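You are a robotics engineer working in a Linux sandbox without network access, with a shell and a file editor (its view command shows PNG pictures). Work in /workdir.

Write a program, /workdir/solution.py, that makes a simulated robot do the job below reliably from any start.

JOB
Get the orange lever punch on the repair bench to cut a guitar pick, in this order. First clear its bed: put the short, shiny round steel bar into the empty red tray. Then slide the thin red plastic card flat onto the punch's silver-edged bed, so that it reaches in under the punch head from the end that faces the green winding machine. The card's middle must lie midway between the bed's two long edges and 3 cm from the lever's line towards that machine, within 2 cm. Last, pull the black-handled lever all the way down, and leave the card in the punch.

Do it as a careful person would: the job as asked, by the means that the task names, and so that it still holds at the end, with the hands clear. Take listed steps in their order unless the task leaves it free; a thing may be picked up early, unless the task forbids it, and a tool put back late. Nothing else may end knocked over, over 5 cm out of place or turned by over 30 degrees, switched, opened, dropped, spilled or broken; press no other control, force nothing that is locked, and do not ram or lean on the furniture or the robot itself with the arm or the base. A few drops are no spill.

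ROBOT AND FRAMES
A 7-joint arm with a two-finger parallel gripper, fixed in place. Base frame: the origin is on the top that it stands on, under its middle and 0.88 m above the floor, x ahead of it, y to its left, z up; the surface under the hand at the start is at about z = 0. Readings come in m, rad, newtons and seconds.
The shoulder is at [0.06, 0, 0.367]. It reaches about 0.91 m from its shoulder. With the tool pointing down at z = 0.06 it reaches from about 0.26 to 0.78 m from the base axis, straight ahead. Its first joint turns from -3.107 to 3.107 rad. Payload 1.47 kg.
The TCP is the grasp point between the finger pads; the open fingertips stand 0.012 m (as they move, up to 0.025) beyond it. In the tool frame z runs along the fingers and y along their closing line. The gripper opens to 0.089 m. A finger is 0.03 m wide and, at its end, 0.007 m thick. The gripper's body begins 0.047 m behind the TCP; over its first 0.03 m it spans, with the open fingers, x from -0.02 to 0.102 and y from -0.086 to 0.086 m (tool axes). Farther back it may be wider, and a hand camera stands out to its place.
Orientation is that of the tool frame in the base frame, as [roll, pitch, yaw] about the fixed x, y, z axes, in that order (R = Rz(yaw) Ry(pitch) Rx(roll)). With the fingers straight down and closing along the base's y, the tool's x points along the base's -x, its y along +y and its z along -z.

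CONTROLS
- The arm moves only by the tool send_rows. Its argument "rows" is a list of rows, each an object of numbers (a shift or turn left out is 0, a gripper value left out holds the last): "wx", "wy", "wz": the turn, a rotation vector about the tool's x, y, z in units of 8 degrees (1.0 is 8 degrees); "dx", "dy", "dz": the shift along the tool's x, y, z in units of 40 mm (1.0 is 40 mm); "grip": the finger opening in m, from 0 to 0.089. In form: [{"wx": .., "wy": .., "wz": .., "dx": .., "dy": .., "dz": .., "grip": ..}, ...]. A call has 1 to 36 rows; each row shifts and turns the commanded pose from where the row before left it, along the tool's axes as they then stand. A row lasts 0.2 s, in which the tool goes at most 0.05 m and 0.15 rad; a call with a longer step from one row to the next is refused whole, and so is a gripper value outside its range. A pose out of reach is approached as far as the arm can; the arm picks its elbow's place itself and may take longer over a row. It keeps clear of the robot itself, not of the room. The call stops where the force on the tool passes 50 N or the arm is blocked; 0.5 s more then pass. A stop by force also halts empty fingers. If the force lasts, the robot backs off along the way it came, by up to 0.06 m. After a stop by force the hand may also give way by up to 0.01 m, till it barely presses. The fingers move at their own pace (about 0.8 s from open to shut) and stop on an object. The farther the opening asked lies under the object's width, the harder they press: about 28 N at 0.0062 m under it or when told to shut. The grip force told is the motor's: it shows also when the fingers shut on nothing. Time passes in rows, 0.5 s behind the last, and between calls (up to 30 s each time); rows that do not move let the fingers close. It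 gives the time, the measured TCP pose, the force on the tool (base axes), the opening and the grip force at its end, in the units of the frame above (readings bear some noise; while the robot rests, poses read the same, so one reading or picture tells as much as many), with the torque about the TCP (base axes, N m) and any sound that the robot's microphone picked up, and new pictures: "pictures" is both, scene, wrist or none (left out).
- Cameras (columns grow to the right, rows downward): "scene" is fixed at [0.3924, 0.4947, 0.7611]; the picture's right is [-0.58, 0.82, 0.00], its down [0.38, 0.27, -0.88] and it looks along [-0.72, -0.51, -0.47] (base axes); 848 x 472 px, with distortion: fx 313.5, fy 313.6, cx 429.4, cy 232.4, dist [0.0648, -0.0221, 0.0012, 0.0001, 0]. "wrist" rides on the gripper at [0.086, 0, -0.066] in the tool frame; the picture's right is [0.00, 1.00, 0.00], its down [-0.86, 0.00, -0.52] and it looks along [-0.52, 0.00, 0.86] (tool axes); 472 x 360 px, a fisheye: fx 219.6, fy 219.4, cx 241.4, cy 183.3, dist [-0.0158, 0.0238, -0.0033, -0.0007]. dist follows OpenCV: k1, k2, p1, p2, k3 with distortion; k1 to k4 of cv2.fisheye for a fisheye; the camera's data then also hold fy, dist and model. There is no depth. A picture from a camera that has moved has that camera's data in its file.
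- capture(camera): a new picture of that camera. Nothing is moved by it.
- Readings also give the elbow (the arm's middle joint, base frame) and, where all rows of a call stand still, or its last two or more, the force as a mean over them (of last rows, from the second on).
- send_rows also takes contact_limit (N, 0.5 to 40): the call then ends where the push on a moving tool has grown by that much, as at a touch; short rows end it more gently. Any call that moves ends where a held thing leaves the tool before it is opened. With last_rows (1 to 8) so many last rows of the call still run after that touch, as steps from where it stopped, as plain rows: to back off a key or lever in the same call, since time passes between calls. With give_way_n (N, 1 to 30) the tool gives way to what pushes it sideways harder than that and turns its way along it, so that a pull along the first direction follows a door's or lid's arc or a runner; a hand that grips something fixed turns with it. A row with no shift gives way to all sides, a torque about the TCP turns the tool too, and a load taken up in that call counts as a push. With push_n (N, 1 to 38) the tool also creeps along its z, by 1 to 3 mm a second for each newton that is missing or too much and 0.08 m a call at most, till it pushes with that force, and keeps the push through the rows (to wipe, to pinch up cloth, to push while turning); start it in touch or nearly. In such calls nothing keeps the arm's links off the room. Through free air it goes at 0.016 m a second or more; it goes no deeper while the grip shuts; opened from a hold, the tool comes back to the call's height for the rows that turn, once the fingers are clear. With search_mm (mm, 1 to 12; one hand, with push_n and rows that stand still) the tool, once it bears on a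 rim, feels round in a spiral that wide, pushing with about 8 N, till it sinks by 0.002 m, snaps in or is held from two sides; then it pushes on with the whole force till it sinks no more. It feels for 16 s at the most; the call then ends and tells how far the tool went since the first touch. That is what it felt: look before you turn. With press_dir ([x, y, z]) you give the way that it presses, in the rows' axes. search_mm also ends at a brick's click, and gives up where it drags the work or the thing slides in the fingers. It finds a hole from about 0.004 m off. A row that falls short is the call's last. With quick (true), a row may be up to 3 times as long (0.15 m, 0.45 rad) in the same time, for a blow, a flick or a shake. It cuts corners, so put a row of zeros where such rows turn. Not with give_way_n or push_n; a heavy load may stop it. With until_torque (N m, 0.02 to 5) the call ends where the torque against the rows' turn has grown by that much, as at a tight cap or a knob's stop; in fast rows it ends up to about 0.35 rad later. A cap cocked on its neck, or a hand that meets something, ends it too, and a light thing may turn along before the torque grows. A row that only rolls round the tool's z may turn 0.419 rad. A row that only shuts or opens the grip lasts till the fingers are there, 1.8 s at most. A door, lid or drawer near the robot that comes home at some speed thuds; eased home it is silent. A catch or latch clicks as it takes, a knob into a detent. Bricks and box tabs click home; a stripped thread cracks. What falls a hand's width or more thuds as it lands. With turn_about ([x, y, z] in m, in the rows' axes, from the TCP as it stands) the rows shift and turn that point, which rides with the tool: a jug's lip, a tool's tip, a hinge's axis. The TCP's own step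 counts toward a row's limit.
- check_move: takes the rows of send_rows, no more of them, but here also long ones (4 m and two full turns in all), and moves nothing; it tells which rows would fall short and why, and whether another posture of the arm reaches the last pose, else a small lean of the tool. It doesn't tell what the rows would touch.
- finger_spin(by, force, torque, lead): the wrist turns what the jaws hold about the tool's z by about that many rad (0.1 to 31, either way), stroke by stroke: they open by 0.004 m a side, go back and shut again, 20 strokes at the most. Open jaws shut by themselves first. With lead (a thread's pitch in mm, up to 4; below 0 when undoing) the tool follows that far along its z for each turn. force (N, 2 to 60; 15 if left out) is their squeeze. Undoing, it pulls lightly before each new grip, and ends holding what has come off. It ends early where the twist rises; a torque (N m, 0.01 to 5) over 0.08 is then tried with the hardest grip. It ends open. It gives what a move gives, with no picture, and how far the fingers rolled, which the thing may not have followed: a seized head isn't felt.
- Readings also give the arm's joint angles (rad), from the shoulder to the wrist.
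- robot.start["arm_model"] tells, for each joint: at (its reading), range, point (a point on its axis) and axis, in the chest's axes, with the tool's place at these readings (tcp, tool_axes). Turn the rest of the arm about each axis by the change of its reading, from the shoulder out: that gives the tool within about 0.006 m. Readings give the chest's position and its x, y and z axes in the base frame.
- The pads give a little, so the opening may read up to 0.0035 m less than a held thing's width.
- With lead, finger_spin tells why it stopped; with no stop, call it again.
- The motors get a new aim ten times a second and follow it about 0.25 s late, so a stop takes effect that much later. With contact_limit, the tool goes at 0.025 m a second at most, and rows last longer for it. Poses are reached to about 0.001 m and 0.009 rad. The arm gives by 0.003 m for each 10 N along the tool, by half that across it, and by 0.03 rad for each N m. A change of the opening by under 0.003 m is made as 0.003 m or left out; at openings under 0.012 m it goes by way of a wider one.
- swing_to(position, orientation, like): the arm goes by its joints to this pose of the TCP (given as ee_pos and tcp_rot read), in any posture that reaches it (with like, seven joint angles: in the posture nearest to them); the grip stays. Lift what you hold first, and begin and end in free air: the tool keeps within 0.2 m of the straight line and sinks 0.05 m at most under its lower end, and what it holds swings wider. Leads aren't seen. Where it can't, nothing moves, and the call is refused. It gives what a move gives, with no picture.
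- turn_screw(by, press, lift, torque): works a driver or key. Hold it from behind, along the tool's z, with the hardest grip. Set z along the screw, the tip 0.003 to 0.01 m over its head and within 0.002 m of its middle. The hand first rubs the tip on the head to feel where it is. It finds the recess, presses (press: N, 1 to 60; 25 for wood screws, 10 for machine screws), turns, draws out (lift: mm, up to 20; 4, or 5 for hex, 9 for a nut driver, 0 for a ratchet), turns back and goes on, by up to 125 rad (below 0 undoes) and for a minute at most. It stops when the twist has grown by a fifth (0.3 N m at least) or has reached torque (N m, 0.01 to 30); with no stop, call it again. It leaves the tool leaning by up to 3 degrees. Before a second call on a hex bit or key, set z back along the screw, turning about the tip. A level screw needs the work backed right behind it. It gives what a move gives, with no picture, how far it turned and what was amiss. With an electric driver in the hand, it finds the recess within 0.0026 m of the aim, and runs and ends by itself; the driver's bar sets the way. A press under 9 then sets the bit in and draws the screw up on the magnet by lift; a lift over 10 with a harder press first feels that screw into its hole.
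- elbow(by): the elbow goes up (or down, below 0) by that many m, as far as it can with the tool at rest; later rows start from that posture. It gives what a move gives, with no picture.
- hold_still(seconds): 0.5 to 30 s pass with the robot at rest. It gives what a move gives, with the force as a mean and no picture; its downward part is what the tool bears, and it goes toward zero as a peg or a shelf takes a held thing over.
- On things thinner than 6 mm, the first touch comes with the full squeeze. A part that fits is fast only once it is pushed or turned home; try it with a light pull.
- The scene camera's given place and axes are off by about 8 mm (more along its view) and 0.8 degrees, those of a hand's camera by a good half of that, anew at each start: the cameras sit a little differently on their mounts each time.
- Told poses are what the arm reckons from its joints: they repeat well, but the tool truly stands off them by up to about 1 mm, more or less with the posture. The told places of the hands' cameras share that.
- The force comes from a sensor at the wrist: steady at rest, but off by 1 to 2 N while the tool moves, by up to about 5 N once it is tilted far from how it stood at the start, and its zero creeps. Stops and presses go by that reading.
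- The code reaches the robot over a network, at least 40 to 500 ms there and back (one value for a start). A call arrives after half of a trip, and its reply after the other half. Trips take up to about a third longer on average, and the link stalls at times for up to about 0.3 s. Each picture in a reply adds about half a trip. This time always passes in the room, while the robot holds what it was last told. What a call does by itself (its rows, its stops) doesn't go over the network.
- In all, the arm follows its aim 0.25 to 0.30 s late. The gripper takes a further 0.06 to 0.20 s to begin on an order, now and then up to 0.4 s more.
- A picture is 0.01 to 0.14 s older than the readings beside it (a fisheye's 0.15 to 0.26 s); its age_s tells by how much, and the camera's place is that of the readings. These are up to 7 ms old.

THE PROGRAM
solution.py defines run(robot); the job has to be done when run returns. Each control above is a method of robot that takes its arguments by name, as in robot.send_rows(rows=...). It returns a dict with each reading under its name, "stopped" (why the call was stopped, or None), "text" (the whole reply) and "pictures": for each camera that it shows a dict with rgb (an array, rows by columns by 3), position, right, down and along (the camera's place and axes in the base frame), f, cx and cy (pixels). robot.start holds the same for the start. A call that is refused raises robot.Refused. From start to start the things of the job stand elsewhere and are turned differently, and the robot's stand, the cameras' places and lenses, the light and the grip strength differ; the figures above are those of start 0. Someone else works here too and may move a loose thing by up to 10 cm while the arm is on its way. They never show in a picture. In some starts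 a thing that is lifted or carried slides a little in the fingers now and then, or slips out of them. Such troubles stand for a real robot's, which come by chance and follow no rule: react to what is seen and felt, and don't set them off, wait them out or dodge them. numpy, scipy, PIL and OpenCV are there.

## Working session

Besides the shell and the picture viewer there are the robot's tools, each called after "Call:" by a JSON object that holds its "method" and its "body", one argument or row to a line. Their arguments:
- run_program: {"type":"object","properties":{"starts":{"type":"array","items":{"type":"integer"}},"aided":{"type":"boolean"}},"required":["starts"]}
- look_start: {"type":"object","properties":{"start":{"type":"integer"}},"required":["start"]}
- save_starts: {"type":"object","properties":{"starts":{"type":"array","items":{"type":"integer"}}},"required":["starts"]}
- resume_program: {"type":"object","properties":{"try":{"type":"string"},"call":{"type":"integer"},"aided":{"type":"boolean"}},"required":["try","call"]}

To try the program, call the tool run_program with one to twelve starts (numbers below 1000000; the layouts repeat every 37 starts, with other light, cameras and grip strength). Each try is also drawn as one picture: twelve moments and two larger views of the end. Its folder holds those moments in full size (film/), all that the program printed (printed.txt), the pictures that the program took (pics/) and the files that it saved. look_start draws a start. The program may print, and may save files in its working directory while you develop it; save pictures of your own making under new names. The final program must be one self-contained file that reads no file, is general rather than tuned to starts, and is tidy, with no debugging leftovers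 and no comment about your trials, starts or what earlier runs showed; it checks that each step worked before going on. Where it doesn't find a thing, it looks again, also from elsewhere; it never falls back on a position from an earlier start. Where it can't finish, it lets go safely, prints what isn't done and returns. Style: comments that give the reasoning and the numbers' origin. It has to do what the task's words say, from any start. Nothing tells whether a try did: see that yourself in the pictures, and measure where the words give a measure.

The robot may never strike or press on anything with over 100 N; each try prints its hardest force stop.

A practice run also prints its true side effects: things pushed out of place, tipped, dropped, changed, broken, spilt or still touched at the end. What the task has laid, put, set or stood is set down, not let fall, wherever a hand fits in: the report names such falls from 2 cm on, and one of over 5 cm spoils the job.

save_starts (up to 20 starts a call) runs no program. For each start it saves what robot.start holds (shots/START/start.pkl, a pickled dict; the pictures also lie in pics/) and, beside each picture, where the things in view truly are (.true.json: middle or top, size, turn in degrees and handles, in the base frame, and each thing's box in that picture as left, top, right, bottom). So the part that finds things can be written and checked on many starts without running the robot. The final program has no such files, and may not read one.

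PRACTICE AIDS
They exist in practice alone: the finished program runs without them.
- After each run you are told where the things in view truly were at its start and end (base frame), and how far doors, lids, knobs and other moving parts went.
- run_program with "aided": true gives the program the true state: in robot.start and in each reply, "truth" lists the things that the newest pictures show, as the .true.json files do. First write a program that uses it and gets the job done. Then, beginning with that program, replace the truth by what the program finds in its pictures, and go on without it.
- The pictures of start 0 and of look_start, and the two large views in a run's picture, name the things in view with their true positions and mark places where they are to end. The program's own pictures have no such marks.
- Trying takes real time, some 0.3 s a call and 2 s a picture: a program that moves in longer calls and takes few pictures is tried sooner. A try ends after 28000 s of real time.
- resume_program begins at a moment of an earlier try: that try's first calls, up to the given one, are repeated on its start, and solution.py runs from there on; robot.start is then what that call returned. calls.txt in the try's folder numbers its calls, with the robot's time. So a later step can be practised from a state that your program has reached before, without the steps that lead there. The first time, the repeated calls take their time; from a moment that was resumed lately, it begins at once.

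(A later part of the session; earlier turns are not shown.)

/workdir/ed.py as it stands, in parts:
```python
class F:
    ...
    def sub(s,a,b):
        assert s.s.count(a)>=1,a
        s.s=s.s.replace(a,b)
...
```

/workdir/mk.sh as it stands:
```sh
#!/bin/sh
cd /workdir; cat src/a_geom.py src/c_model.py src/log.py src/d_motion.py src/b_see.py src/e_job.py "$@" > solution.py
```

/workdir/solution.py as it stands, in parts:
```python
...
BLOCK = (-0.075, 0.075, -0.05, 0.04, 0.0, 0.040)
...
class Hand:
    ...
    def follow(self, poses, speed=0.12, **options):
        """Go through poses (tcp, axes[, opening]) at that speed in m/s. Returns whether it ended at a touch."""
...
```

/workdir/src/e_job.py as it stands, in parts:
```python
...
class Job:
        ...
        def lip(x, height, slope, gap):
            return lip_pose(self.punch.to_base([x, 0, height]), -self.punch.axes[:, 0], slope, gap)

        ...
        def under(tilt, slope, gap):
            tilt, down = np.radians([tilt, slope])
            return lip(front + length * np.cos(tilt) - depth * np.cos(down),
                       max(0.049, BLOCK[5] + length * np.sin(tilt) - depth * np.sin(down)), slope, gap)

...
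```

```bash
cd /workdir && sed -n 1,340p src/e_job.py
```

```text
# ---------------------------------------------------------------- the job

CAMERA = np.array([0.086, 0.0, -0.066])   # in the tool frame
FLOORS = ("bench", "foot", "bed", "winder foot")
# 30 mm from the lever's line is asked for; the silver edge lets the card's middle come to 29 mm.
CARD_GOAL = np.array([0.026, 0.0, BLOCK[5]])
BAR_BALLS = np.array([(x, 0, 0, 0.012) for x in np.linspace(-0.025, 0.025, 5)])   # about its middle
# A grip on the bar: the tool's place and axes in the bar's frame, the gap, and the bar as balls in the tool's.
Hold = namedtuple("Hold", "tcp axes width balls")


def lip_pose(lip, ahead, slope, gap, side=1):
    """One finger above the other, pointing ahead and down by slope degrees, the lower pad's front
    edge at lip. The camera is on the left, or with side -1 on the right."""
    axes = tool_axes(ahead * np.cos(np.radians(slope)) - UP * np.sin(np.radians(slope)), side * UP)
    return lip + side * axes[:, 1] * gap / 2 - axes[:, 2] * finger_reach(gap), axes, gap


class Job:
    def __init__(self, robot):
        self.robot, self.hand = robot, Hand(robot)
        self.eyes = Eyes(self.hand)
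        self.bar = self.card = None   # where each was last known to be
        self.hold = None              # the grip on the bar
        self.misses = 0               # how often the fingers have shut without getting the bar
        self.brink = None             # where at the bench's end a fallen card is to be brought

    room = property(lambda self: self.hand.room)
    punch = property(lambda self: self.hand.room.punch)
    card_goal = property(lambda self: Place(*self.punch.to_base(CARD_GOAL)[:2], self.punch.yaw, BLOCK[5]))

    # ---- looking

    def look_from(self, tcp, camera_side, lean=0.0):
        """A picture from a place in the punch's frame, the fingers down."""
        axes = tool_axes(-UP, np.cross(-UP, camera_side)) @ turn([0, 1, 0], lean)
        self.hand.travel([(self.punch.to_base(tcp), self.punch.axes @ axes)])
        return self.eyes.view(wide=True)

    def overview(self):
        return self.look_from([0.07, 0.20, 0.28], [0, 1, 0], lean=0.25)

    def bed_view(self, end=1):
        """From the bed's end the lever does not hide it."""
        return self.look_from([0.09 * end, 0.02, 0.20], [end, 0, 0])

    def look_at(self, point, anew=False):
        """A picture from above a point, past whatever stands near it, or None; anew, from another side than the last."""
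        hand, (x, y, _) = self.hand, (self.eyes.last.centre - point) @ self.punch.axes

        def plan(yaw, back, height):
            side = heading(self.punch.yaw + yaw)
            poses = [(point + back * side + height * UP, tool_axes(-UP, np.cross(-UP, side)))]
            sight = np.linspace([*CAMERA, 0], [-back, 0, height, 0.045], 10)[:-1]
            if hand.leeway(poses, hand.balls(0.08)) > 0.02:
                return 30 * max(0, -hand.leeway(poses, sight, FLOORS + ("tray", "tin"))), poses

        # Open fingers are looked through; shut ones hide whatever is not well on the camera's side of them.
        stands = (product((-0.05, 0.0), (0.16, 0.22, 0.28)) if hand.holding
                  else product((0.0, 0.05, 0.09, 0.14), (0.16, 0.22)))
        options = [(3 * (back + height) + 2 * anew * max(0, np.cos(yaw - np.arctan2(y, x)) + 0.3), yaw, back, height)
                   for yaw, (back, height) in product(np.radians(np.arange(0, 360, 45)), stands)]
        if best := hand.choose(options, plan):
            hand.travel(best[1])
            return self.eyes.view(wide=True)

    def seek(self, locate, near, name):
        """Find a thing: where it was, then all over the bench."""
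        def sight(spot, reach, sides):   # from one side it may be hidden, or lost in a reflection
            for anew in range(sides):
                if (view := self.look_at(spot, anew)) and (found := locate(view, spot, reach)):
                    return found

        around = [self.punch.to_base([x, y, 0]) for x, y in
                  ((0.08, 0), (-0.08, 0), (0.08, 0.2), (-0.13, 0.2), (0.15, 0.38), (0.3, 0.2), (-0.22, 0),
                   (0.17, -0.07), (-0.3, 0.15), (0.35, 0.4))]
        for spot in [near] + sorted(around, key=lambda spot: np.linalg.norm(spot - near)):
            found = sight(spot, 0.16, 2 if spot is near else 1)
            if found and np.linalg.norm((found.origin - spot)[:2]) > 0.05:   # it is measured best from above
                found = sight(found.origin, 0.08, 2)
            if found:
                return found
        raise Trouble(f"the {name} is nowhere to be seen")

    def first_look(self):
        """The punch's rough place and a view of it: from the start, or else from higher up and other sides."""
        hand, pictures, start_axes = self.hand, self.robot.start["pictures"], self.hand.axes
        for angle in (None, 0.0, 1.2, -1.2):
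            if angle is not None:
                # Near the arm's own base and high up the hand is clear of anything on the bench.
                high = 0.33 * unit(hand.tcp * [1, 1, 0]) + 0.53 * UP
                hand.follow([(hand.tcp + 0.03 * UP, hand.axes), (high, hand.axes), (high, turn(UP, angle) @ start_axes)])
                pictures = {name: self.robot.capture(camera=name)["pictures"][name] for name in ("scene", "wrist")}
            scene, wrist = View(pictures["scene"]), View(pictures["wrist"])
            punch, score = find_punch([scene, wrist])
            LOG(hand, 'first', score)
            if score > 0.45:   # one good picture gives about 0.5
                return punch, wrist
        raise Trouble("the punch is nowhere to be seen")

    def survey(self):
        """Find the punch, from three sides of it how the hand's camera truly sits, then the tray and the card."""
        hand, eyes = self.hand, self.eyes
        punch, first = self.first_look()
        hand.room = Room(punch)
        hand.grip(0.04)
        front = self.overview()
        self.room.punch = fit(punch, [(view, view.warmth, FOOT, False) for view in (first, front)], 0.03, eyes.mount)[0]
        views = [front, self.bed_view(-1), self.bed_view(1)]
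        marks = [(view, view.warmth, box, box is RIM) for view in views for box in (FOOT, RIM)]
        self.room.punch, mount, share = fit(self.punch, marks, 0.025, eyes.mount, calibrate=True)
        LOG(hand, 'punch', self.punch.origin, np.degrees(self.punch.yaw), share, mount)
        # About half of the outlines show in these pictures, and the mount is not off by over 2 degrees.
        if share < 0.4 or np.linalg.norm(mount[3:]) > 0.04:
            raise Trouble("the punch's outline does not fit")
        eyes.mount, hand.margin = mount, 0.025
        eyes.balance(front)
        front, middle = View(front.picture, eyes.mount, eyes.cast, front.hidden), self.punch.to_base([0.05, 0.27, 0])
        self.room.tray = eyes.tray(front, middle, 0.27) or self.seek(eyes.tray, middle, "tray")
        self.note_card(eyes.card(front, middle, 0.33) or self.seek(eyes.card, middle, "card"))
        self.bar = Place(*self.punch.to_base(CARD_GOAL)[:2], 0, BLOCK[5])

    def note_card(self, card):
        """The tin is hidden under the card, which lies on its middle until the fingers have moved it."""
        if card.origin[2] == TIN[5] and not self.eyes.card_touched:
            self.room.tin = Place(*card.origin[:2], card.yaw)
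        self.card = card

    # ---- sliding things

    def drag(self, start, end, push, above=0.008):
        """Touch a thing in one pose, and take it along to the other with that many newtons on it:
        the fingers grip it better than what it lies on does. They feel for it from that far above."""
        hand = self.hand
        hand.follow([(start[0] + above * UP, start[1])], 0.06)
        reading = max(1.0, push + hand.force[2])   # the sensor's zero changes with the hand's tilt
        if not hand.shift(-(above + 0.008) * UP, 0.015, contact_limit=2):
            raise Trouble("the fingers found nothing to slide")
        rise = (hand.tcp[2] - start[0][2]) * UP
        hand.follow([hand.aim, hand.aim, (end[0] + rise, end[1])], 0.02,
                    push_n=reading, press_dir=(hand.axes.T @ -UP).tolist())
        hand.shift(0.012 * UP, 0.06)

    def slide(self, place, goal, box, push, above=0.008):
        """Slide and turn a thing to a Place nearby, under one edge of the shut fingertips.
        Returns whether there was room for it."""
        hand = self.hand
        goal = Place(*goal.origin[:2], place.yaw + wrap(goal.yaw - place.yaw, np.pi), place.origin[2])
        # A round thing is touched a little behind its top, so that the fingers cannot slip off in front.
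        behind = -0.2 * box[5] * np.sign(place.to_local(goal.origin)[1])

        def plan(offset, yaw, slope, roll):
            axes = lip_pose(0, heading(yaw), slope, 0)[1] @ turn(UP, roll)
            edge = axes @ [*(-np.sign(axes[2, :2].round(2)) * [0.015, 0.007]), finger_reach(0)]   # the lowest
            start, end = ((at.to_base([offset, behind, box[5]] - edge), at.axes @ axes) for at in (place, goal))
            poses = [(start[0] - 0.03 * start[1][:, 2] + above * UP, start[1]), (start[0] + above * UP, start[1]),
                     start, end, (end[0] + 0.012 * UP, end[1])]
            if (leeway := hand.leeway(poses, hand_balls(0), FLOORS)) > 0.003:
                leeway = min(leeway, hand.leeway(poses[2:4], hand_balls(0)) + 0.008)
                if leeway > 0.003:
                    return 80 * max(0, 0.012 - leeway), poses

        # The long edge steers a thing best.
        options = [(20 * abs(offset) + 0.2 * abs(np.sin(yaw)) + 0.01 * abs(slope - 60) + 0.5 * abs(np.sin(roll)),
                    offset, yaw, slope, roll)
                   for offset, yaw, slope, roll in product(np.arange(-2, 3) * box[1] / 3, np.radians(np.arange(0, 360, 30)),
                                                           (35, 45, 60, 75), np.radians([0, 90, 180, 270]))]
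        _, poses = hand.choose(options, plan) or (None, None)
        if poses:
            hand.grip(0)
            hand.travel(poses)
            self.drag(*poses[2:4], push, above)
        return bool(poses)

    # ---- the bar

    def bar_grasp(self):
        """The best grip on the bar, across it or end to end, leaning as the lever demands both here and
        at the tray. A grip across it may be twisted against it: the pads turn the bar as they shut."""
        hand, bar, rests = self.hand, self.bar, {}
        local, on_bed = self.punch.to_local(bar.origin), bar.origin[2] == BLOCK[5]
        spare = BAR[5] / 2 - (0.0045 if on_bed else 0.002)   # the fingers pass over the 3 mm silver edge

        def plan(endwise, twist, offset, roll, pitch, side):
            held = turn(UP, bar.yaw + twist)
            closing, pads = (held[:, 0], held[:, 1]) if endwise else (held[:, 1], held[:, 0])
            width = 2 * BAR[1 if endwise else 3]
            opening = 0.087 if endwise else width / np.cos(twist) + 0.03 * np.tan(abs(twist)) + 0.016
            lean = turn(pads, roll) @ turn(closing, pitch)
            axes = tool_axes(lean @ -UP, side * lean @ closing)
            (x_rise, y_rise, z_rise), z = axes[2], axes[:, 2]
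            # A leaning pad holds with its lower corner, as deep as the floor lets it.
            corner = np.clip(0.018 * x_rise, -0.009, 0.009)
            depth = (spare - (0.015 - abs(corner)) * abs(x_rise) - (width / 2 + 0.009) * abs(y_rise)) / -z_rise
            middle = bar.to_base([0, 0, BAR[5] / 2])
            spot = middle + offset * bar.axes[:, int(endwise)]
            tcp, middle = spot + corner * axes[:, 0] + (depth - finger_reach(width)) * z, spot - offset * pads
            load = carried(BAR_BALLS, (middle - tcp) @ axes, axes.T @ held)
            hold = Hold((tcp - middle) @ held, held.T @ axes, width, load)
            end = np.sign(local[0] - 0.03 * z @ self.punch.axes[:, 0])   # out from under the lever, the way it leans
            away = on_bed * end * max(0.0, 0.06 - end * local[0]) * self.punch.axes[:, 0]
            poses = [(tcp + move, axes) for move in (-0.06 * z, 0, 0.008 * UP, 0.008 * UP + away, 0.03 * UP + away)]
            leeway = hand.leeway(poses[:2], hand_balls(opening), FLOORS)
            if leeway > 0.003:
                leeway = min(leeway, hand.leeway(poses[1:2], hand_balls(opening)) + 0.008,
                             hand.leeway(poses[2:], np.vstack([hand_balls(width), load]), FLOORS + ("tray",)))
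            if leeway > 0.003 and twist:   # the bar's ends swing wide as it turns
                swing = [(spot, turn(UP, bar.yaw + share * twist)) for share in (0.2, 1)]
                leeway = min(leeway, hand.leeway(swing, BAR_BALLS - [offset, 0, 0, 0], FLOORS) - 0.003)
            if leeway > 0.003:
                kind = endwise, pitch * side   # grips that lean alike are about as easy to set down
                if kind not in rests:
                    rests[kind] = (self.bar_rest(hold) or [10.0])[0]
                cramped = max(0, spare - depth) + max(0, 0.010 - leeway)
                return 80 * cramped + 0.3 * rests[kind], poses, opening, hold, cramped > 0.009 or abs(roll) > 0

        grips = [(False, *grip) for grip in product(np.radians([0, -15, 15, -30, 30, -45, 45]),
                                                    (0, -0.01, 0.01, -0.02, 0.02), (0, -0.12, 0.12))]
        grips += [(True, 0, offset, 0) for offset in (0, -0.004, 0.004, -0.008, 0.008)]
        options = [(0.3 * endwise + (0.5 + self.misses) * abs(twist) + (80 if endwise else 20) * abs(offset) + 2 * abs(roll)
                    + 0.4 * abs(pitch), endwise, twist, offset, roll, pitch, side)
                   for (endwise, twist, offset, roll), pitch, side
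                   in product(grips, np.radians([0, -12, 12, -22, 22, -32, 32, -44, 44, -56, 56]), (-1, 1))]
        return hand.choose(options, plan)

    def free_bar(self):
        """Slide the bar sideways (lengthways the fingers slip on it) to where the hand has more room, if it can be."""
        room, bar = self.room, self.bar
        body = BAR_BALLS + [0, 0, 0.016, -0.001]
        above = np.array([(0, 0, 0.065, 0.03), (0, 0, 0.11, 0.06), (0, 0, 0.19, 0.07)])   # roughly, a hand

        def gap(balls, points):
            gaps = room.gaps(carried(balls, points, bar.axes))
            return np.min([gap for name, gap in gaps.items() if name != "odds and ends"], 0)

        steps = np.arange(-0.05, 0.051, 0.005)
        goals = grid(bar, steps, steps, 0).reshape(-1, 3)
        along, across, _ = np.abs(bar.to_local(goals)).T
        allowed = (across > np.maximum(0.008, along)) & (gap(body, goals) > -0.001)
        allowed &= gap(body, (goals + bar.origin) / 2) > min(-0.003, gap(body, bar.origin))
        if bar.origin[2] == BLOCK[5]:   # well inside the bed's edges
            allowed &= (np.abs(self.punch.to_local(goals)[:, :2]) < [0.055, 0.01]).all(1)
        if not allowed.any():
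            return False
        worth = np.minimum(gap(above, goals), 0) + np.minimum(gap(body, goals), 0.005) - 0.2 * np.hypot(along, across)
        goal = Place(*goals[allowed][np.argmax(worth[allowed])][:2], bar.yaw, bar.origin[2])
        LOG(self.hand, 'free', self.punch.to_local(goal.origin))
        return self.slide(bar, goal, BAR, 5)

    def shut_on_bar(self, width):
        """Slowly, for the bar to turn, and at first no farther than gives the full squeeze: empty
        fingers would reach down as they shut."""
        hand, opening = self.hand, self.hand.opening
        gaps = np.linspace(opening, width - 0.0065, int((opening - width) / 0.007) + 2)
        hand.follow([(*hand.aim, gap) for gap in gaps[:-1]])
        for gap, slack in ((gaps[-1], 0.004), (0, 0.002)):
            hand.grip(gap)
            if not -0.004 < hand.gap - width < slack:   # the pads give by up to 3.5 mm
                self.misses += 1
                hand.grip(opening)
                raise Trouble("the fingers missed the bar")

    def grip_deeper(self, hold):
        """Once the bar is square between the pads they fit inside the silver edge, and can take it
        again from right down on its floor: 9 mm under its middle instead of 5."""
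        hand, (tcp, axes) = self.hand, self.hand.aim
        gap, inside = hold.width + 0.005, tcp
        if self.bar.origin[2] == BLOCK[5]:
            tips = self.punch.to_local(tcp + [(x, y, finger_reach(gap)) for x in (-0.015, 0.015)
                                              for y in (-gap / 2 - 0.007, gap / 2 + 0.007)] @ axes.T)[:, :2]
            limit = np.array(RECESS[1::2]) - 0.002
            shift = self.punch.axes[:, :2] @ np.clip(0, -limit - tips.min(0), limit - tips.max(0))
            leeway = hand.leeway([(tcp + shift + rise * UP, axes) for rise in (0.004, -0.004)],
                                 np.vstack([hand_balls(gap), hold.balls]), FLOORS)
            LOG(hand, 'deeper', shift @ self.punch.axes, leeway)
            if leeway < 0.003:   # astride the edge the fingers would clamp it together with the bar
                return hold
            if np.linalg.norm(shift) > 0.001:
                inside = tcp + shift
                hand.follow([(tcp + 0.004 * UP, axes), (inside + 0.004 * UP, axes)], 0.04)
        hand.grip(gap)
        if hand.follow([(inside - 0.007 * UP, axes)], 0.01, contact_limit=2):
            hand.shift(0.0007 * UP)
        self.shut_on_bar(hold.width)
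        sunk = (tcp[2] - hand.tcp[2]) * UP
        LOG(hand, 'sunk', sunk[2])
        return hold._replace(tcp=hold.tcp - sunk, balls=hold.balls + [*(sunk @ axes), 0])

    def close_in(self, poses, look):
        """Bring the open fingers round the bar. Returns False if on the way it is seen to have been moved."""
        hand = self.hand

        def moved():   # the fingers may hide it, so not seeing it tells nothing
            seen = look and self.eyes.bar(self.eyes.view(), self.bar.origin, 0.12)
            return seen and not seen.near(self.bar, 0.009, 0.2)

        hand.travel(poses)
        if moved():
            return False
        if hand.follow(poses[1:2], 0.025, contact_limit=4):
            # Off the bed it may lie across the edge of something, which one finger then meets early.
            if hand.tcp[2] - poses[1][0][2] > (0.003 if self.bar.origin[2] == BLOCK[5] else 0.009):
                self.misses += 1
                raise Trouble("the fingers met something on the way to the bar")
            hand.shift(0.001 * UP)
        if moved():
            hand.follow(poses[:1], 0.06)
            return False
        return True

    def pick_bar(self):
        hand, freed, look = self.hand, False, True
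        for _ in range(6):
            planned = self.bar
            _, poses, opening, hold, poor = self.bar_grasp() or (None,) * 5
            slid = (not hold or (not freed and (poor or self.misses > 1))) and self.free_bar()
            if not slid:
                hand.grip(opening or fail("the bar is hemmed in"))
                if self.close_in(poses, look):
                    break
            self.bar = self.seek(self.eyes.bar, self.bar.origin, "bar")
            # If it only seemed to have been moved, the same reflection would mislead again.
            freed, look = freed or slid, slid or not self.bar.near(planned, 0.005, 0.1)
        else:
            raise Trouble("the bar cannot be got at")
        self.shut_on_bar(hold.width)
        self.hold = self.grip_deeper(hold) if hold.width < BAR[1] else hold   # from end to end it spans the bed
        hand.load, (tcp, axes) = self.hold.balls, hand.aim
        if hand.follow([(tcp + 0.008 * UP, axes)] + poses[3:], 0.025, contact_limit=12):
            hand.follow([(tcp, axes)], 0.025, contact_limit=12)
            hand.grip(opening)
            hand.load, self.hold, self.misses = hand.load[:0], None, self.misses + 1
            raise Trouble("the bar caught on something as it was lifted")

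    def bar_rest(self, hold):
        """The best way to set the held bar down in the tray, which may lie under the handle:
        its cost, and the poses above and in the tray."""
        hand, tray = self.hand, self.room.tray
```

```bash
cd /workdir && sed -n 341,660p src/e_job.py
```

```text
        balls = np.vstack([hand_balls(hold.width + 0.010), hold.balls])

        def plan(yaw, roll, x, y, slant):
            bar_axes = turn(UP, tray.yaw + yaw) @ turn([1, 0, 0], roll)
            tcp, axes = tray.to_base([x, y, TRAY_WALL + BAR[5] / 2]) + bar_axes @ hold.tcp, bar_axes @ hold.axes
            # A rolled finger may come to the floor before the bar does, and leave it a few mm to fall.
            fall = max(0, TRAY_WALL - 0.002 - (carried(balls, tcp, axes) @ [0, 0, 1, -1]).min())
            tcp += fall * UP
            poses = [(tcp + 0.045 * (UP - slant * axes[:, 2] * [1, 1, 0]), axes), (tcp, axes)]
            if fall < 0.014 and (leeway := hand.leeway(poses, balls, ("bench",))) > 0.004:
                return 0.5 * (1 + axes[2, 2]) + 60 * fall + 80 * max(0, 0.014 - leeway), poses

        options = [(0.5 * abs(roll) + 4 * np.hypot(x, y) + 0.1 * slant, yaw, roll, x, y, slant)
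                   for yaw, roll, x, y, slant in product(np.radians(np.arange(0, 360, 15)), np.arange(-4, 5) * 0.2,
                                                         (0, -0.018, 0.018), (0, -0.018, 0.018), (0, 1))]
        return hand.choose(options, plan)

    def put_bar(self):
        hand, eyes, room = self.hand, self.eyes, self.room
        for _ in range(4):
            _, poses = self.bar_rest(self.hold) or fail("no room to set the bar into the tray")
            hand.travel(poses)
            if eyes.tray_unmoved(view := eyes.view()):
                break
            planned = room.tray
            room.tray = eyes.tray(view, planned.origin, 0.12) or self.seek(eyes.tray, planned.origin, "tray")
            if room.tray.near(planned, 0.006, 0.1):
                hand.travel(poses)
                break
        else:
            raise Trouble("the tray does not stay put")
        floor, axes = poses[1]
        hand.follow([(floor - 0.004 * UP, axes)], 0.025, contact_limit=2.5)
        if hand.tcp[2] > floor[2] + 0.022:
            raise Trouble("the bar met something above the tray")
        if hand.tcp[2] > floor[2] + 0.006:   # it has tipped in the fingers: pressing on levels it
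            hand.follow([(floor, axes)], 0.015, contact_limit=10)
        self.bar = Place(*room.tray.origin[:2], 0, TRAY_WALL)
        hand.grip(hand.gap + 0.010)
        hand.load, self.hold = hand.load[:0], None
        hand.follow(poses[:1])

    def bar_in_tray(self):
        room = self.room
        self.bar = self.seek(self.eyes.bar, self.bar.origin, "bar")
        if self.bar.origin[2] == TRAY_WALL and not self.eyes.tray_unmoved(self.eyes.last):
            room.tray = self.seek(self.eyes.tray, room.tray.origin, "tray")
            self.bar.origin[2] = room.floor(self.bar.origin)
        return inset(room.tray.to_local(self.bar.to_base(corners(BAR))), TRAY).min() > -0.002

    def clear_bed(self):
        if not self.hand.holding:
            if self.bar_in_tray():
                return
            self.pick_bar()
        self.put_bar()
        if not self.bar_in_tray():
            raise Trouble("the bar is not in the tray")

    # ---- the card

    def card_lip(self, back, height, slope, gap=0.022, card=None):
        """A pose at the end of the card that is to overhang, measured from its middle. At the tin the hand
        points away from the wall; at the bench's end it points inwards, the camera away from the arm's stand."""
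        card = card or self.card
        inwards, side = (self.punch.axes[:, 1], 1) if card.origin[2] == TIN[5] else (self.punch.axes[:, 0], -1)
        ahead = card.axes[:, 0] * np.sign(card.axes[:, 0] @ inwards)
        return lip_pose(card.origin - back * ahead + height * UP, ahead, slope, gap, side)

    def card_at_an_edge(self):
        """Whether the card lies where, and as, the hand can take it."""
        if self.card.origin[2] == TIN[5]:
            return abs(self.card.axes[:, 0] @ self.punch.axes[:, 0]) < 0.4
        along, across, _ = self.brink.to_local(self.card.origin) if self.brink else (1, 1, 1)
        return along < 0.015 and abs(across) < max(0.02, 0.02 - along) and self.card.near(self.brink, 0.07, 0.17)

    def find_brink(self):
        """The place for the card just inside the bench's end at which the arm has most room to take it."""
        hand = self.hand

        def plan(y, yaw):
            card = Place(*self.punch.to_base([BENCH[0] + 0.045, y, 0])[:2], self.punch.yaw + yaw)
            poses = [self.card_lip(*numbers, card=card) for numbers in
                     ((-0.016, 0.012, 42), (0.03, 0.059, 42), (0.09, -0.011, 33), (0.053, 0.009, 19))]
            return 30 * max(0, 0.04 - hand.leeway(poses, hand_balls(0.022), ("bench", "turntable"))), poses, card

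        options = [(abs(yaw), y, yaw) for y, yaw in product(np.arange(0, 0.31, 0.02), (0, -0.25, 0.25))]
        return (hand.choose(options, plan) or fail("no edge to take the card at"))[2]

    def sweep_card(self):
        """A flat card cannot be pinched off the bench: slide it one stretch towards the bench's end."""
        card, brink = self.card, self.brink
        goal = brink.origin
        if np.linalg.norm(goal - card.origin) < 0.06 and not card.near(brink, 0.06, 0.17):
            goal = brink.to_base([0.09, -0.05, 0])   # it turns only while it slides, so it needs a run
        # Of the ways with one corner, the one that is shortest and passes least near to anything.
        corners = grid(self.punch, np.arange(-0.34, 0.3, 0.02), np.arange(-0.1, 0.3, 0.02), 0).reshape(-1, 3)
        corners = np.vstack([goal, corners[np.linalg.norm(corners - card.origin, axis=1) > 0.03]])
        ways = np.concatenate([np.linspace(card.origin * [1, 1, 0], corners, 15), np.linspace(corners, goal, 15)])
        gaps = self.room.gaps(np.dstack([ways + 0.005 * UP, np.zeros(ways.shape[:2])])[..., None, :])
        near = sum(np.clip(0.055 - gap, 0, 0.1) for name, gap in gaps.items() if name not in ("bench", "odds and ends"))
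        steps = np.linalg.norm(np.diff(ways, axis=0), axis=2)
        way = corners[np.argmin((steps * (1 + (100 * near[1:]) ** 2)).sum(0))] - card.origin
        for most in (0.14, 0.07, 0.035):
            share, turning = min(1, most / np.linalg.norm(way)), wrap(brink.yaw - card.yaw, np.pi)
            end = Place(*(card.origin + share * way)[:2], card.yaw + np.clip(turning, -6 * most, 6 * most))
            LOG(self.hand, 'sweep', self.punch.to_local(end.origin), np.degrees(end.yaw - self.punch.yaw))
            if self.slide(card, end, CARD, 3, above=0.025):   # it may lean on something
                self.card = end
                return
        raise Trouble("the card is hemmed in")

    def face_card(self):
        """Bring the hand over the card's end and measure the card from there. Returns whether it is as expected."""
        hand, planned = self.hand, self.card
        hand.grip(0.022)
        hand.travel([self.card_lip(0.03, 0.059, 42), self.card_lip(0.06, -0.011, 33)])
        seen = self.eyes.card(self.eyes.view(), planned.origin, 0.15)
        self.note_card(seen or self.seek(self.eyes.card, planned.origin, "card"))
        return seen and seen.near(planned, 0.015, 0.2)

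    def overhang_card(self):
        """Slide the card out over an edge, its tin's or the bench's, till its middle is 11 mm inside it:
        it still rests safely then, and overhangs by 32 mm."""
        for _ in range(20):
            if not self.card_at_an_edge():
                self.brink = self.brink or self.find_brink()
                self.note_card(self.seek(self.eyes.card, self.card.origin, "card"))
                if self.card.origin[2] == BLOCK[5]:
                    raise Trouble("the card has fallen onto the bed")
                if not self.card_at_an_edge():
                    self.sweep_card()
            elif self.face_card():
                # The lower finger's outer edge lies 5 mm under its lip; it presses inside the edge.
                card, (tcp, axes, _) = self.card, self.card_lip(-0.016, 0.006, 42)
                ahead = unit(axes[:, 2] * [1, 1, 0])
                if card.origin[2] == TIN[5]:
                    miss = self.room.tin.to_base([0, 0, TIN[5]]) - (TIN[1] - 0.011) * ahead - card.origin
                else:
                    miss = (BENCH[0] + 0.011 - self.punch.to_local(card.origin)[0]) * ahead
                if abs(miss @ ahead) < 0.005:
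                    return
                self.eyes.card_touched = True
                self.drag((tcp, axes), (tcp + miss, axes), 3)
                self.card = Place(*(card.origin + miss)[:2], card.yaw, card.origin[2])
        raise Trouble("the card does not slide")

    def pick_card(self):
        """Take the card by its faces."""
        hand, lip = self.hand, self.card_lip
        self.overhang_card()
        # At the tin, the lower finger's knuckle comes to the bench when its lip is 13.5 mm under the card.
        hand.follow([lip(0.06, 0.029, 33), lip(0.055, -0.005, 33)], 0.08)
        if hand.follow([lip(0.055, -0.0115, 33), lip(0.023, -0.0115, 33)], 0.025, contact_limit=6):
            raise Trouble("the finger met something on its way under the card")
        # The hand rises and levels while it shuts, so that the card is lifted and not pinched down on the edge.
        rise, level = lip(0.021, -0.001, 27)[:2], lip(0.019, 0.009, 19)[:2]
        hand.follow([(*rise, 0), (*level, 0), (*level, 0)], 0.1)
        hand.grip(0)
        if not 0.0005 < hand.gap < 0.004:
            hand.grip(0.022)
            raise Trouble("the fingers missed the card")
        hand.load = np.array([(x, 0, z, 0.012) for x in (-0.018, 0.018) for z in (0.03, 0.055, 0.08)])
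        hand.follow([lip(0.02, 0.039, 19, 0), lip(0.02, 0.12 - self.card.origin[2], 42, 0)], 0.06)

    def lay_card(self):
        """Set the card's front edge on the bed, slide it in, and lower its back on the lower finger."""
        hand, length, gap = self.hand, 2 * CARD[1], 0.014

        def lip(x, height, slope, gap):
            return lip_pose(self.punch.to_base([x, 0, height]), -self.punch.axes[:, 0], slope, gap)

        # The winder's crank lets the hand come no flatter than this.
        hand.travel([lip(0.08, 0.13, 50, 0), lip(0.07, 0.05, 58, gap)])
        hand.follow([lip(0.06, 0.10, 50, 0)], 0.06)
        hand.follow([lip(0.06, 0.07, 50, 0)], 0.012, contact_limit=1.5)
        height = (hand.tcp + hand.axes[:, 2] * finger_reach(0))[2]
        depth = length - (height - BLOCK[5]) / np.sin(np.radians(50))   # of the card between the pads
        front = CARD_GOAL[0] - length / 2 + 0.008   # it slides on by about this as its back comes down
        LOG(hand, 'depth', depth)

        def under(tilt, slope, gap):
            tilt, down = np.radians([tilt, slope])
            return lip(front + length * np.cos(tilt) - depth * np.cos(down),
                       max(0.049, BLOCK[5] + length * np.sin(tilt) - depth * np.sin(down)), slope, gap)

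        hand.follow([under(50, 50, 0)], 0.03)
        hand.grip(gap)
        hand.load = hand.load[:0]
        self.card = self.card_goal
        hand.follow([under(40, 53, gap), under(30, 56, gap), under(16, 58, gap), lip(0.085, 0.049, 62, gap)], 0.035)
        hand.follow([lip(0.09, 0.11, 65, gap)])

    def card_seated(self):
        """Look whether the card lies at its goal, and flat, which is inside the silver edge (to 1.5 mm)."""
        near = self.card_goal.origin
        self.note_card(self.eyes.card(self.bed_view(), near, 0.12) or self.seek(self.eyes.card, near, "card"))
        LOG(self.hand, 'miss', self.punch.to_local(self.card.origin) - CARD_GOAL, np.degrees(wrap(self.card.yaw - self.punch.yaw, np.pi)))
        inside = inset(self.punch.to_local(self.card.to_base(corners(CARD))), RECESS).min() > -0.0015
        return inside and self.card.near(self.card_goal, 0.006, 0.1)

    def load_card(self):
        if self.hand.holding or self.card.origin[2] != BLOCK[5]:
            if not self.hand.holding:
                self.pick_card()
            self.lay_card()
        for _ in range(4):
            if self.card_seated():
                return
            if self.card.origin[2] != BLOCK[5] or not self.slide(self.card, self.card_goal, CARD, 3):
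                break
        raise Trouble("the card does not lie in its place")

    # ---- the lever

    def pull_lever(self):
        """Bear down on the handle with the shut fingertips across it: its spring is too strong for a grip's friction."""
        hand, punch = self.hand, self.punch
        y0, z0, y1, z1, radius = LEVER["handle"]
        along, down = unit([0, y1 - y0, z1 - z0]), unit([0, z1 - z0, y0 - y1])
        seat = np.array([0, y0 + y1, z0 + z1]) / 2 + 0.005 * along - (radius + finger_reach(0)) * down

        def pose(angle, side, above=0.0):
            swing = turn([-1, 0, 0], angle)
            return (punch.to_base(PIVOT + swing @ (seat - above * down - PIVOT)),
                    punch.axes @ swing @ tool_axes(down, side * along))

        def plan(side):
            return 0, [pose(0, side, 0.03), pose(STROKE / 2, side), pose(STROKE, side)], side

        def reached():
            (_, y, z), (_, rest_y, rest_z) = punch.to_local(hand.tcp) - PIVOT, seat - PIVOT
            return np.arctan2(rest_z, rest_y) - np.arctan2(z, y)

        _, poses, side = hand.choose([(0, -1), (0, 1)], plan) or fail("no room to work the lever")
        hand.grip(0)
        hand.travel(poses)
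        unloaded, angles = hand.force, []
        hand.follow([pose(angle, side) for angle in np.linspace(0, STROKE - 0.05, 8)], 0.04)
        # The arm gives under the load, so it goes on in steps of 2 mm (7 N against a stop) until the
        # lever has not followed two of them, or the push nears the robot's limit of 50 N.
        for angle in STROKE - 0.05 + 0.008 * np.arange(1, 20):
            hand.follow([pose(angle, side)], 0.02)
            angles.append(reached())
            push = np.linalg.norm(hand.force - unloaded)
            LOG(hand, 'lever', np.degrees(angle), np.degrees(reached()), push)
            if push > 41 or (len(angles) > 2 and angles[-1] - angles[-3] < 0.005):
                break
        hand.follow([pose(angle, side) for angle in np.linspace(STROKE, 0, 7)] + [pose(0, side, 0.04)], 0.06)
        if angles[-1] < STROKE - 0.05 or push < 8:   # the head meets the card a little short of the lever's own stop
            raise Trouble("the lever did not go all the way down")

    def cut_pick(self):
        self.pull_lever()
        if not self.card_seated():
            self.load_card()
            raise Trouble("the card had moved, so the lever has to be pulled again")

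    # ---- troubles

    def back_off(self):
        """After a trouble: out of whatever the fingers are in, the way that leaves most room."""
        hand = self.hand
        if len(hand.load):
            hand.grip(0)
        if not hand.holding:
            if len(hand.load):   # it has fallen, somewhere before the fingers
                fallen = Place(*(hand.tcp + 0.08 * hand.axes[:, 2])[:2], 0)
                self.bar, self.card = (fallen, self.card) if self.hold else (self.bar, fallen)
            hand.load, self.hold = hand.load[:0], None
        if hand.room:
            ways = [0.04 * unit(up * UP - back * hand.axes[:, 2]) for up, back in ((1, 0), (1, 1), (0, 1))]
            hand.shift(max(ways, key=lambda way: hand.leeway([(hand.tcp + way / 2, hand.axes),
                                                              (hand.tcp + way, hand.axes)], hand.balls())), 0.06)

    def give_up(self):
        """Set down what is held, on a free piece of the bench if there is a way to one."""
        hand = self.hand
        if not hand.holding:
            return

        def plan(x, y):
            poses = [(self.punch.to_base([x, y, height]), hand.axes) for height in (0.15, 0.03)]
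            if hand.leeway(poses, hand.balls(), ("bench",)) > 0.02:
                return 0, poses

        with suppress(Trouble, self.robot.Refused):
            spots = product(np.arange(-0.2, 0.21, 0.05), np.arange(0.1, 0.41, 0.05))
            hand.travel((hand.choose([(0, *spot) for spot in spots], plan) or fail("no free place"))[1])
        with suppress(Trouble, self.robot.Refused):
            hand.shift(-hand.tcp[2] * UP, 0.025, contact_limit=3)
            hand.grip(min(hand.gap + 0.02, 0.088))
            self.back_off()


def run(robot):
    job = Job(robot)
    steps = [(job.survey, "finding the punch and the loose things"), (job.clear_bed, "putting the bar into the tray"),
             (job.load_card, "sliding the card into the punch"), (job.cut_pick, "pulling the lever")]
    for number, (step, name) in enumerate(steps):
        for _ in range(5):
            try:
                step()
                break
            except (Trouble, robot.Refused) as trouble:
                print(f"{name}: {trouble}"[:150])
                LOG(job.hand, 'TROUBLE', str(trouble)[:100])
                with suppress(Trouble, robot.Refused):
                    job.back_off()
        else:
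            job.give_up()
            print("Not done:", "; ".join(name for _, name in steps[number:]))
            return
    with suppress(Trouble, robot.Refused):
        job.overview()   # from there the hand is clear of everything
    print("Done.")
```

```bash
cd /workdir && ls runs/027 | head -30; for d in runs/027/*/; do echo $d; grep -h "miss\|depth" $d/log.txt | head -8; done 2>/dev/null | head -80; cat lg.sh ed.py
```

```text
runs/027/*/
#!/bin/sh
# lg.sh run [from to] : compact log; free swings left out
awk -v a=${2:-0} -v b=${3:-9999} '{t=substr($0,2,6)+0} t>=a && t<=b' runs/$1/log.txt | sed -E 's/ q \[[^]]*\]//; s/ +/ /g; s/\[ /[/g; s/ \]/]/g' | cut -c1-${W:-170}
class F:
    def __init__(s,p): s.p=p
    def __enter__(s): s.s=open(s.p).read(); return s
    def __exit__(s,t,*a):
        if t is None: open(s.p,'w').write(s.s)
    def sub(s,a,b):
        assert s.s.count(a)>=1,a
        s.s=s.s.replace(a,b)
    def cut(s,a,b,new):
        i=s.s.index(a); j=s.s.index(b,i) if b else len(s.s); s.s=s.s[:i]+new+s.s[j:]ls: cannot access 'runs/027': No such file or directory
```

```bash
cd /workdir && ls runs | tail -30; for d in runs/027*; do echo $d; grep -h " miss\| depth" $d/log.txt | head -8; done 2>/dev/null | head -80
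```

```text
020_start154
020_start168
021_start168
022_start114
023_start114
024_start185
024_start188
024_start190
024_start196
025_start185
025_start196
025_start203
025_start209
026_start222
026_start224
026_start227
026_start233
026_start242
026_start246
026_start251
027_start224
027_start242
027_start308
027_start309
027_start310
027_start311
027_start313
027_start314
027_start315
027_start317
runs/027_start224
[ 380.7] depth  0.0154
[ 392.7] miss   [0.0024 0.001  0.    ] -0.0529
[ 418.2] miss   [0.002  0.0009 0.    ] -0.2913
runs/027_start242
[ 145.1] depth  0.0206
[ 156.4] miss   [-0.0003  0.0016  0.    ] 0.1566
[ 181.7] miss   [-0.0007  0.0014  0.    ] 0.1874
runs/027_start308
[ 115.2] depth  0.0227
[ 130.3] miss   [ 0.0347 -0.0007  0.    ] 1.8957
[ 150.4] miss   [-0.0416  0.0009  0.    ] -2.2028
[ 175.2] miss   [-0.0013 -0.0006  0.    ] -0.9392
[ 200.6] miss   [-0.0015 -0.0007  0.    ] -1.6199
runs/027_start309
[ 131.8] depth  0.0147
[ 144.0] miss   [0.0013 0.0021 0.    ] 0.9459
[ 171.6] miss   [0.0015 0.0021 0.    ] 0.9644
runs/027_start310
[ 148.8] depth  0.0213
[ 161.4] miss   [ 0.0024 -0.0017  0.    ] -0.276
[ 189.7] miss   [ 0.0021 -0.002   0.    ] -0.1948
runs/027_start311
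[ 136.1] depth  0.0204
[ 149.6] miss   [ 0.0021 -0.0001  0.    ] -0.2891
[ 180.5] miss   [ 0.0021 -0.      0.    ] -0.2445
runs/027_start313
[ 110.2] depth  0.0203
[ 122.0] miss   [ 0.0029  0.0009 -0.    ] 0.6202
[ 146.8] miss   [ 0.0028  0.0013 -0.    ] 0.9476
runs/027_start314
[ 136.0] depth  0.0207
[ 148.3] miss   [0.0012 0.0005 0.    ] -0.3951
[ 174.6] miss   [0.0013 0.0011 0.    ] 0.3346
runs/027_start315
[ 164.0] depth  0.0136
[ 175.2] miss   [ 0.0013 -0.0025 -0.    ] 0.1824
[ 201.1] miss   [ 0.0011 -0.0028 -0.    ] 0.4899
runs/027_start317
[ 371.2] depth  0.0191
[ 383.0] miss   [-0.0005 -0.0013  0.    ] -0.277
[ 408.7] miss   [-0.0003 -0.0012  0.    ] 0.0004
```

```bash
cd /workdir && W=190 ./lg.sh 027_start308 110 178; ls runs/027_start308 runs/027_start308/pics | head -60
```

```text
[111.7] move [9.650e-02 -1.000e-04 1.491e-01] z[-0.64 -0. -0.77] err [0.9 -0.1 0.5] F [-0.3 -0.4 0.3] gap 0.0013 
[113.2] move [0.076 0.0005 0.1189] z[-0.64 0. -0.77] err [0.4 0.5 0.3] F [-0.1 -0.4 0.5] gap 0.0013 
[115.2] move [7.680e-02 1.000e-04 1.071e-01] z[-0.64 -0. -0.77] err [1.2 0.1 18.5] F [-0.1 -0.6 0.7] gap 0.0013 STOP stopped in row 7: the force on the tool changed by as much as was asked; 
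[115.2] depth 0.0227
[116.9] move [0.0464 0.0004 0.1073] z[-0.64 0. -0.77] err [-1. 0.4 0.2] F [-0.2 -0.7 0.4] gap 0.0013 
[119.3] move [0.0459 -0. 0.1073] z[-0.64 -0. -0.77] err [-1.5 -0. 0.2] F [-0.3 -0.3 0.7] gap 0.0141 
[122.6] move [0.0905 -0.0012 0.0759] z[-0.48 -0. -0.88] err [0. -1.2 1.6] F [-0.3 0.1 4.6] gap 0.0152 
[123.9] move [0.0938 0.0009 0.1349] z[-0.42 0. -0.91] err [-0.4 0.9 -0.7] F [0.1 -0. -0.3] gap 0.0141 STOP stopped in row 3: the held thing left the tool; the commanded pose is now the me 
[123.9] TROUBLE stopped in row 3: the held thing left the tool; the commanded pose is now the measured one
[125.4] move [0.0938 0.0007 0.1752] z[-0.42 -0. -0.91] err [-0. -0.2 0.3] F [-0.2 -0.4 0.6] gap 0.0141 
[128.6] move [0.0898 0.0196 0.1996] z[0. -0. -1.] err [-0.2 -0.4 -0.4] F [-0.3 0.1 0.2] gap 0.0141 
[130.3] move [0.09 0.0199 0.1996] z[0. 0. -1.] err [0. -0.1 -0.4] F [-0.2 0. 0.2] gap 0.08 
[130.3] see 0.043 at [0.0479 -0.0101 0.] yaw 2.1 score 0.72 share 0.49
[130.3] see 0.043 at [0.0541 0.0018 0.021] yaw 2.5 score 0.86 share 0.50
[130.3] see 0.043 at [0.0607 -0.0007 0.04] yaw 1.9 score 0.94 share 0.71
[130.3] miss [0.0347 -0.0007 0.] 1.8957
[130.3] choose slide.<l 1.0217 0.0143 3.6652 60.0 0.0
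[134.2] move [0.09 0.0199 0.1995] z[0. 0. -1.] err [0. -0.1 -0.5] F [0. 0.2 0.2] gap 0.0 
[134.2] route 0.0 0.0
[136.7] move [0.0755 0.0124 0.1168] z[-0.36 -0.13 -0.93] err [0. 0.1 0.] F [-0.1 -0.2 0.5] gap 0.0 
[138.2] move [0.0932 0.0109 0.0989] z[-0.42 -0.27 -0.87] err [0.3 0.3 -0.6] F [-0.3 0.2 -0.1] gap 0.0 
[139.5] move [0.0804 0.0031 0.074] z[-0.42 -0.27 -0.87] err [0.2 0.3 0.5] F [-0.2 -0.2 0.5] gap 0.0 
[141.1] move [0.0804 0.003 0.0665] z[-0.42 -0.27 -0.87] err [0.2 0.2 9.] F [-0.2 -0.2 0.8] gap 0.0 STOP stopped in row 5: the force on the tool changed by as much as was asked; the com 
[143.9] move [0.0458 0.0023 0.0636] z[-0.43 -0.25 -0.87] err [0.2 -0.5 -2.9] F [1.3 0.4 3.1] gap 0.0 
[144.8] move [0.045 0.0028 0.0741] z[-0.43 -0.25 -0.87] err [-0.8 0.5 -1.5] F [-0.3 -0.3 0.2] gap 0.0 
[146.8] move [0.0606 0.0073 0.1311] z[-0.27 -0.1 -0.96] err [-0.1 -0.1 0.2] F [-0.2 -0.2 0.3] gap 0.0 
[148.7] move [0.0905 0.0202 0.2001] z[0. 0. -1.] err [0.5 0.2 0.1] F [-0.2 -0.4 0.3] gap 0.0 
[150.4] move [0.0904 0.0201 0.1999] z[0. 0. -1.] err [0.4 0.1 -0.1] F [-0.1 -0.2 0.3] gap 0.0803 
[150.4] see 0.043 at [-0.0418 -0.0086 0.] yaw -2.7 score 0.67 share 0.50
[150.4] see 0.043 at [-0.028 -0.0036 0.021] yaw -2.4 score 0.74 share 0.50
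[150.4] see 0.043 at [-0.0156 0.0009 0.04] yaw -2.2 score 0.77 share 0.79
[150.4] miss [-0.0416 0.0009 0.] -2.2028
[150.4] choose slide.<l 2.7049 -0.0287 0.0 35.0 3.1416
[154.5] move [0.0904 0.0201 0.1998] z[0. 0. -1.] err [0.4 0.1 -0.2] F [-0.2 -0.1 0.2] gap 0.0 
[154.5] route 0.0 0.0
[155.9] move [-0.0443 -0.0081 0.2279] z[0.07 -0.07 -0.99] err [-0.2 0.1 -0.1] F [-0.2 0. 0.2] gap 0.0 
[157.4] move [-0.0663 0.0365 0.1333] z[0.48 0.22 -0.85] err [0. -0.4 0.3] F [-0.6 -0.3 0.2] gap 0.0 
[158.9] move [-0.0851 0.0029 0.0861] z[0.82 -0.03 -0.58] err [-0.5 -0.5 0.2] F [0.1 0.1 -0.2] gap 0.0 
[160.2] move [-0.0602 0.0026 0.0686] z[0.82 -0.03 -0.58] err [-0.1 0.2 -0.] F [0. 0.4 0.1] gap 0.0 
[161.8] move [-0.0596 0.0019 0.0615] z[0.82 -0.03 -0.58] err [0.5 -0.5 8.9] F [0.2 0.2 1.2] gap 0.0 STOP stopped in row 5: the force on the tool changed by as much as was asked; the com 
[165.1] move [-0.0193 -0.0003 0.0614] z[0.82 -0.01 -0.58] err [-0.8 -0.1 -0.1] F [-1.9 -0.1 3.9] gap 0.0 
[166.2] move [-0.0187 0.0004 0.0721] z[0.82 -0. -0.57] err [0.6 0.7 -1.3] F [0.5 0.1 -0.1] gap 0.0 
[166.2] route 0.1818 82.0
[168.3] move [-0.0503 0.0451 0.0796] z[0.85 -0.08 -0.52] err [-0.3 0.1 -0.2] F [-0.3 0.5 -0.5] gap 0.0 
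[169.6] move [-0.0606 0.0619 0.1302] z[0.73 0.17 -0.66] err [-0.4 0.1 0.7] F [-0.1 0.4 -0.3] gap 0.0 
[170.9] move [-0.1003 0.0584 0.1826] z[0.47 0.26 -0.84] err [-0.5 0.1 0.5] F [0.1 -0.1 0.6] gap 0.0 
[172.3] move [-0.0197 0.0167 0.2133] z[0.21 0.16 -0.97] err [-0.5 -0.1 0.7] F [0.1 -0.5 0.2] gap 0.0 
[173.5] move [0.0894 0.0201 0.2003] z[-0. 0. -1.] err [-0.6 0.1 0.3] F [0.1 -0.1 0.1] gap 0.0 
[175.2] move [0.0896 0.0202 0.2003] z[-0. -0. -1.] err [-0.4 0.2 0.3] F [-0.2 -0.3 0.4] gap 0.0795 
[175.2] see 0.043 at [0.0061 -0.0105 0.] yaw -1.0 score 0.72 share 0.50
[175.2] see 0.043 at [0.016 -0.0054 0.021] yaw -1.0 score 0.84 share 0.50
[175.2] see 0.043 at [0.0247 -0.0006 0.04] yaw -0.9 score 0.91 share 1.00
[175.2] miss [-0.0013 -0.0006 0.] -0.9392
[175.2] choose pull_lev 1.5485 -1.0
[177.5] move [0.0897 0.0201 0.2002] z[-0. 0. -1.] err [-0.3 0.1 0.2] F [-0.1 0. 0.3] gap 0.0 
runs/027_start308:
calls.txt
film
film.png
log.txt
pics
printed.txt
solution.py

runs/027_start308/pics:
000_scene.json
000_scene.png
000_wrist.json
000_wrist.png
006_wrist.json
006_wrist.png
010_wrist.json
010_wrist.png
014_wrist.json
014_wrist.png
016_wrist.json
016_wrist.png
021_wrist.json
021_wrist.png
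024_wrist.json
024_wrist.png
034_wrist.json
034_wrist.png
040_wrist.json
040_wrist.png
048_wrist.json
048_wrist.png
056_wrist.json
056_wrist.png
080_wrist.json
080_wrist.png
093_wrist.json
093_wrist.png
111_wrist.json
111_wrist.png
129_wrist.json
129_wrist.png
131_wrist.json
131_wrist.png
```

```bash
cd /workdir && sed -n 60,85p runs/027_start308/calls.txt | cut -c1-150; cat src/t9.py src/t8.py; cat runs/027_start308/printed.txt | cut -c1-400
```

```text
60 125.4 s send_rows
61 128.6 s swing_to
62 130.3 s send_rows
63 130.5 s capture
64 134.2 s send_rows
65 136.7 s swing_to
66 138.2 s swing_to
67 139.5 s send_rows
68 141.1 s send_rows
69 143.9 s send_rows
70 144.8 s send_rows
71 146.8 s swing_to
72 148.7 s swing_to
73 150.4 s send_rows
74 150.6 s capture
75 154.5 s send_rows
76 155.9 s swing_to
77 157.4 s swing_to
78 158.9 s swing_to
79 160.2 s send_rows
80 161.8 s send_rows
81 165.1 s send_rows
82 166.2 s send_rows
83 168.3 s swing_to
84 169.6 s swing_to
85 170.9 s swing_to

_run = run
def run(robot):
    rng = np.random.default_rng(int(robot.start["pictures"]["wrist"]["rgb"].sum()))
    left = {"card": rng.uniform(0.0, 0.33), "bar": rng.uniform(0.0, 0.25)}
    swing, box = robot.swing_to, {}
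    init = Hand.__init__
    def init2(self, r): init(self, r); box["hand"] = self
    Hand.__init__ = init2
    def swing2(position, orientation, like):
        hand = box["hand"]
        what = "card" if hand.gap < 0.004 else "bar"
        if not hand.holding or left[what] is None:
            return swing(position=position, orientation=orientation, like=like)
        d = np.linalg.norm(position - hand.tcp)
        if d < left[what]:
            left[what] -= d
            return swing(position=position, orientation=orientation, like=like)
        q = hand.joints + (np.array(like) - hand.joints) * max(0.05, left[what] / d); left[what] = None
        t, a, _, _ = hand.arm.forward(q)
        swing(position=t[0].tolist(), orientation=Rotation.from_matrix(a[0]).as_euler("xyz").tolist(), like=q.tolist())
        robot.send_rows(rows=[{"grip": 0.03 if what == "card" else 0.085}]); robot.hold_still(seconds=0.5)
        r = robot.send_rows(rows=[{"grip": 0.0}]); r["stopped"] = f"TEST drop {what} at {np.round(hand.room.punch.to_local(t[0]), 2)}"
        return r
    robot.swing_to = swing2
    _run(robot)

def run(robot):
    job = Job(robot); hand = job.hand
    job.survey(); job.pick_card(); P = job.punch
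    hand.travel([lip_pose(P.to_base([-0.19, 0.07, 0.06]), -P.axes[:, 0], 50, 0)])
    hand.grip(0.03); hand.load = hand.load[:0]
    hand.follow([lip_pose(P.to_base([-0.16, 0.07, 0.06]), -P.axes[:, 0], 65, 0.03)], 0.04)
    def true():
        job.look_at(P.to_base([-0.22, 0.05, 0]))
        t = [x for x in robot.capture(camera="wrist")["truth"] if "blank" in x["name"]][0]
        print("card", np.round(P.to_local(t["centre"]), 4), round(t["yaw"] - np.degrees(P.yaw)))
        return Place(*t["centre"][:2], np.radians(t["yaw"]))
    card = true()
    for n, (slope, roll, gap, push) in enumerate(((60, 0, 0, 3), (75, 90, 0, 3), (90, 0, 0, 3), (90, 0, 0.04, 4), (90, 0, 0.04, 8))):
        goal = Place(*P.to_base([(-0.30, -0.18)[n % 2], 0.06, 0])[:2], card.yaw + (1, -1)[n % 2])
        def plan(yaw):
            axes = lip_pose(0, heading(yaw), min(slope, 89.99), 0)[1] @ turn(UP, np.radians(roll))
            edge = axes @ [*(-np.sign(axes[2, :2].round(2)) * [0.015, 0.007]), finger_reach(gap)]
            start, end = ((at.to_base([0, 0, 0.001] - edge), at.axes @ axes) for at in (card, goal))
            poses = [(start[0] + 0.03 * UP, start[1]), start, end]
            if hand.leeway(poses, hand_balls(gap), FLOORS) > 0.01: return 0, poses
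        best = hand.choose([(0, y) for y in np.pi / 2 * np.arange(4)], plan)
        if not best: print("no plan"); continue
        hand.grip(gap); hand.travel(best[1]); job.drag(*best[1][1:3], push)
        print(slope, roll, gap, push, "goal", np.round(P.to_local(goal.origin), 3), round(np.degrees(goal.yaw - P.yaw)))
        card = true()
sliding the card into the punch: stopped in row 3: the held thing left the tool; the commanded pose is now the measured one
Done.
```

```bash
cd /workdir && rm -rf src_bak3 && cp -r src src_bak3 && cat > /tmp/p1.py <<'EOF'
import sys; sys.path.insert(0,'/workdir')
from ed import F
with F('src/e_job.py') as f:
    f.sub('''# 30 mm from the lever's line is asked for; the silver edge lets the card's middle come to 29 mm.
CARD_GOAL = np.array([0.026, 0.0, BLOCK[5]])''',
'''# 30 mm from the lever's line is asked for, but from 29 mm on the card's end rides up on the silver edge.
CARD_GOAL = np.array([0.024, 0.0, BLOCK[5]])''')
    f.sub('''        hand.follow([under(40, 53, gap), under(30, 56, gap), under(16, 58, gap), lip(0.085, 0.049, 62, gap)], 0.035)
        hand.follow([lip(0.09, 0.11, 65, gap)])
''','''        # Clear of the punch head the fingers open wider, or the card would jam between them as it tilts.
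        hand.follow([under(40, 53, gap), under(30, 56, gap + 0.004), under(16, 58, gap + 0.008),
                     lip(0.085, 0.049, 62, gap + 0.008)], 0.035)
        hand.follow([lip(0.09, 0.11, 65, gap + 0.008)])
''')
    f.sub("which is inside the silver edge (to 1.5 mm).", "which is inside the silver edge.")
    f.sub("RECESS).min() > -0.0015", "RECESS).min() > -0.0005")
EOF
./py /tmp/p1.py && ./mk.sh && grep -n "RECESS" solution.py
```

```text
161:RECESS = (-0.072, 0.072, -0.0305, 0.0305)           # inside the silver edge
978:            limit = np.array(RECESS[1::2]) - 0.002
1246:        inside = inset(self.punch.to_local(self.card.to_base(corners(CARD))), RECESS).min() > -0.0005
```

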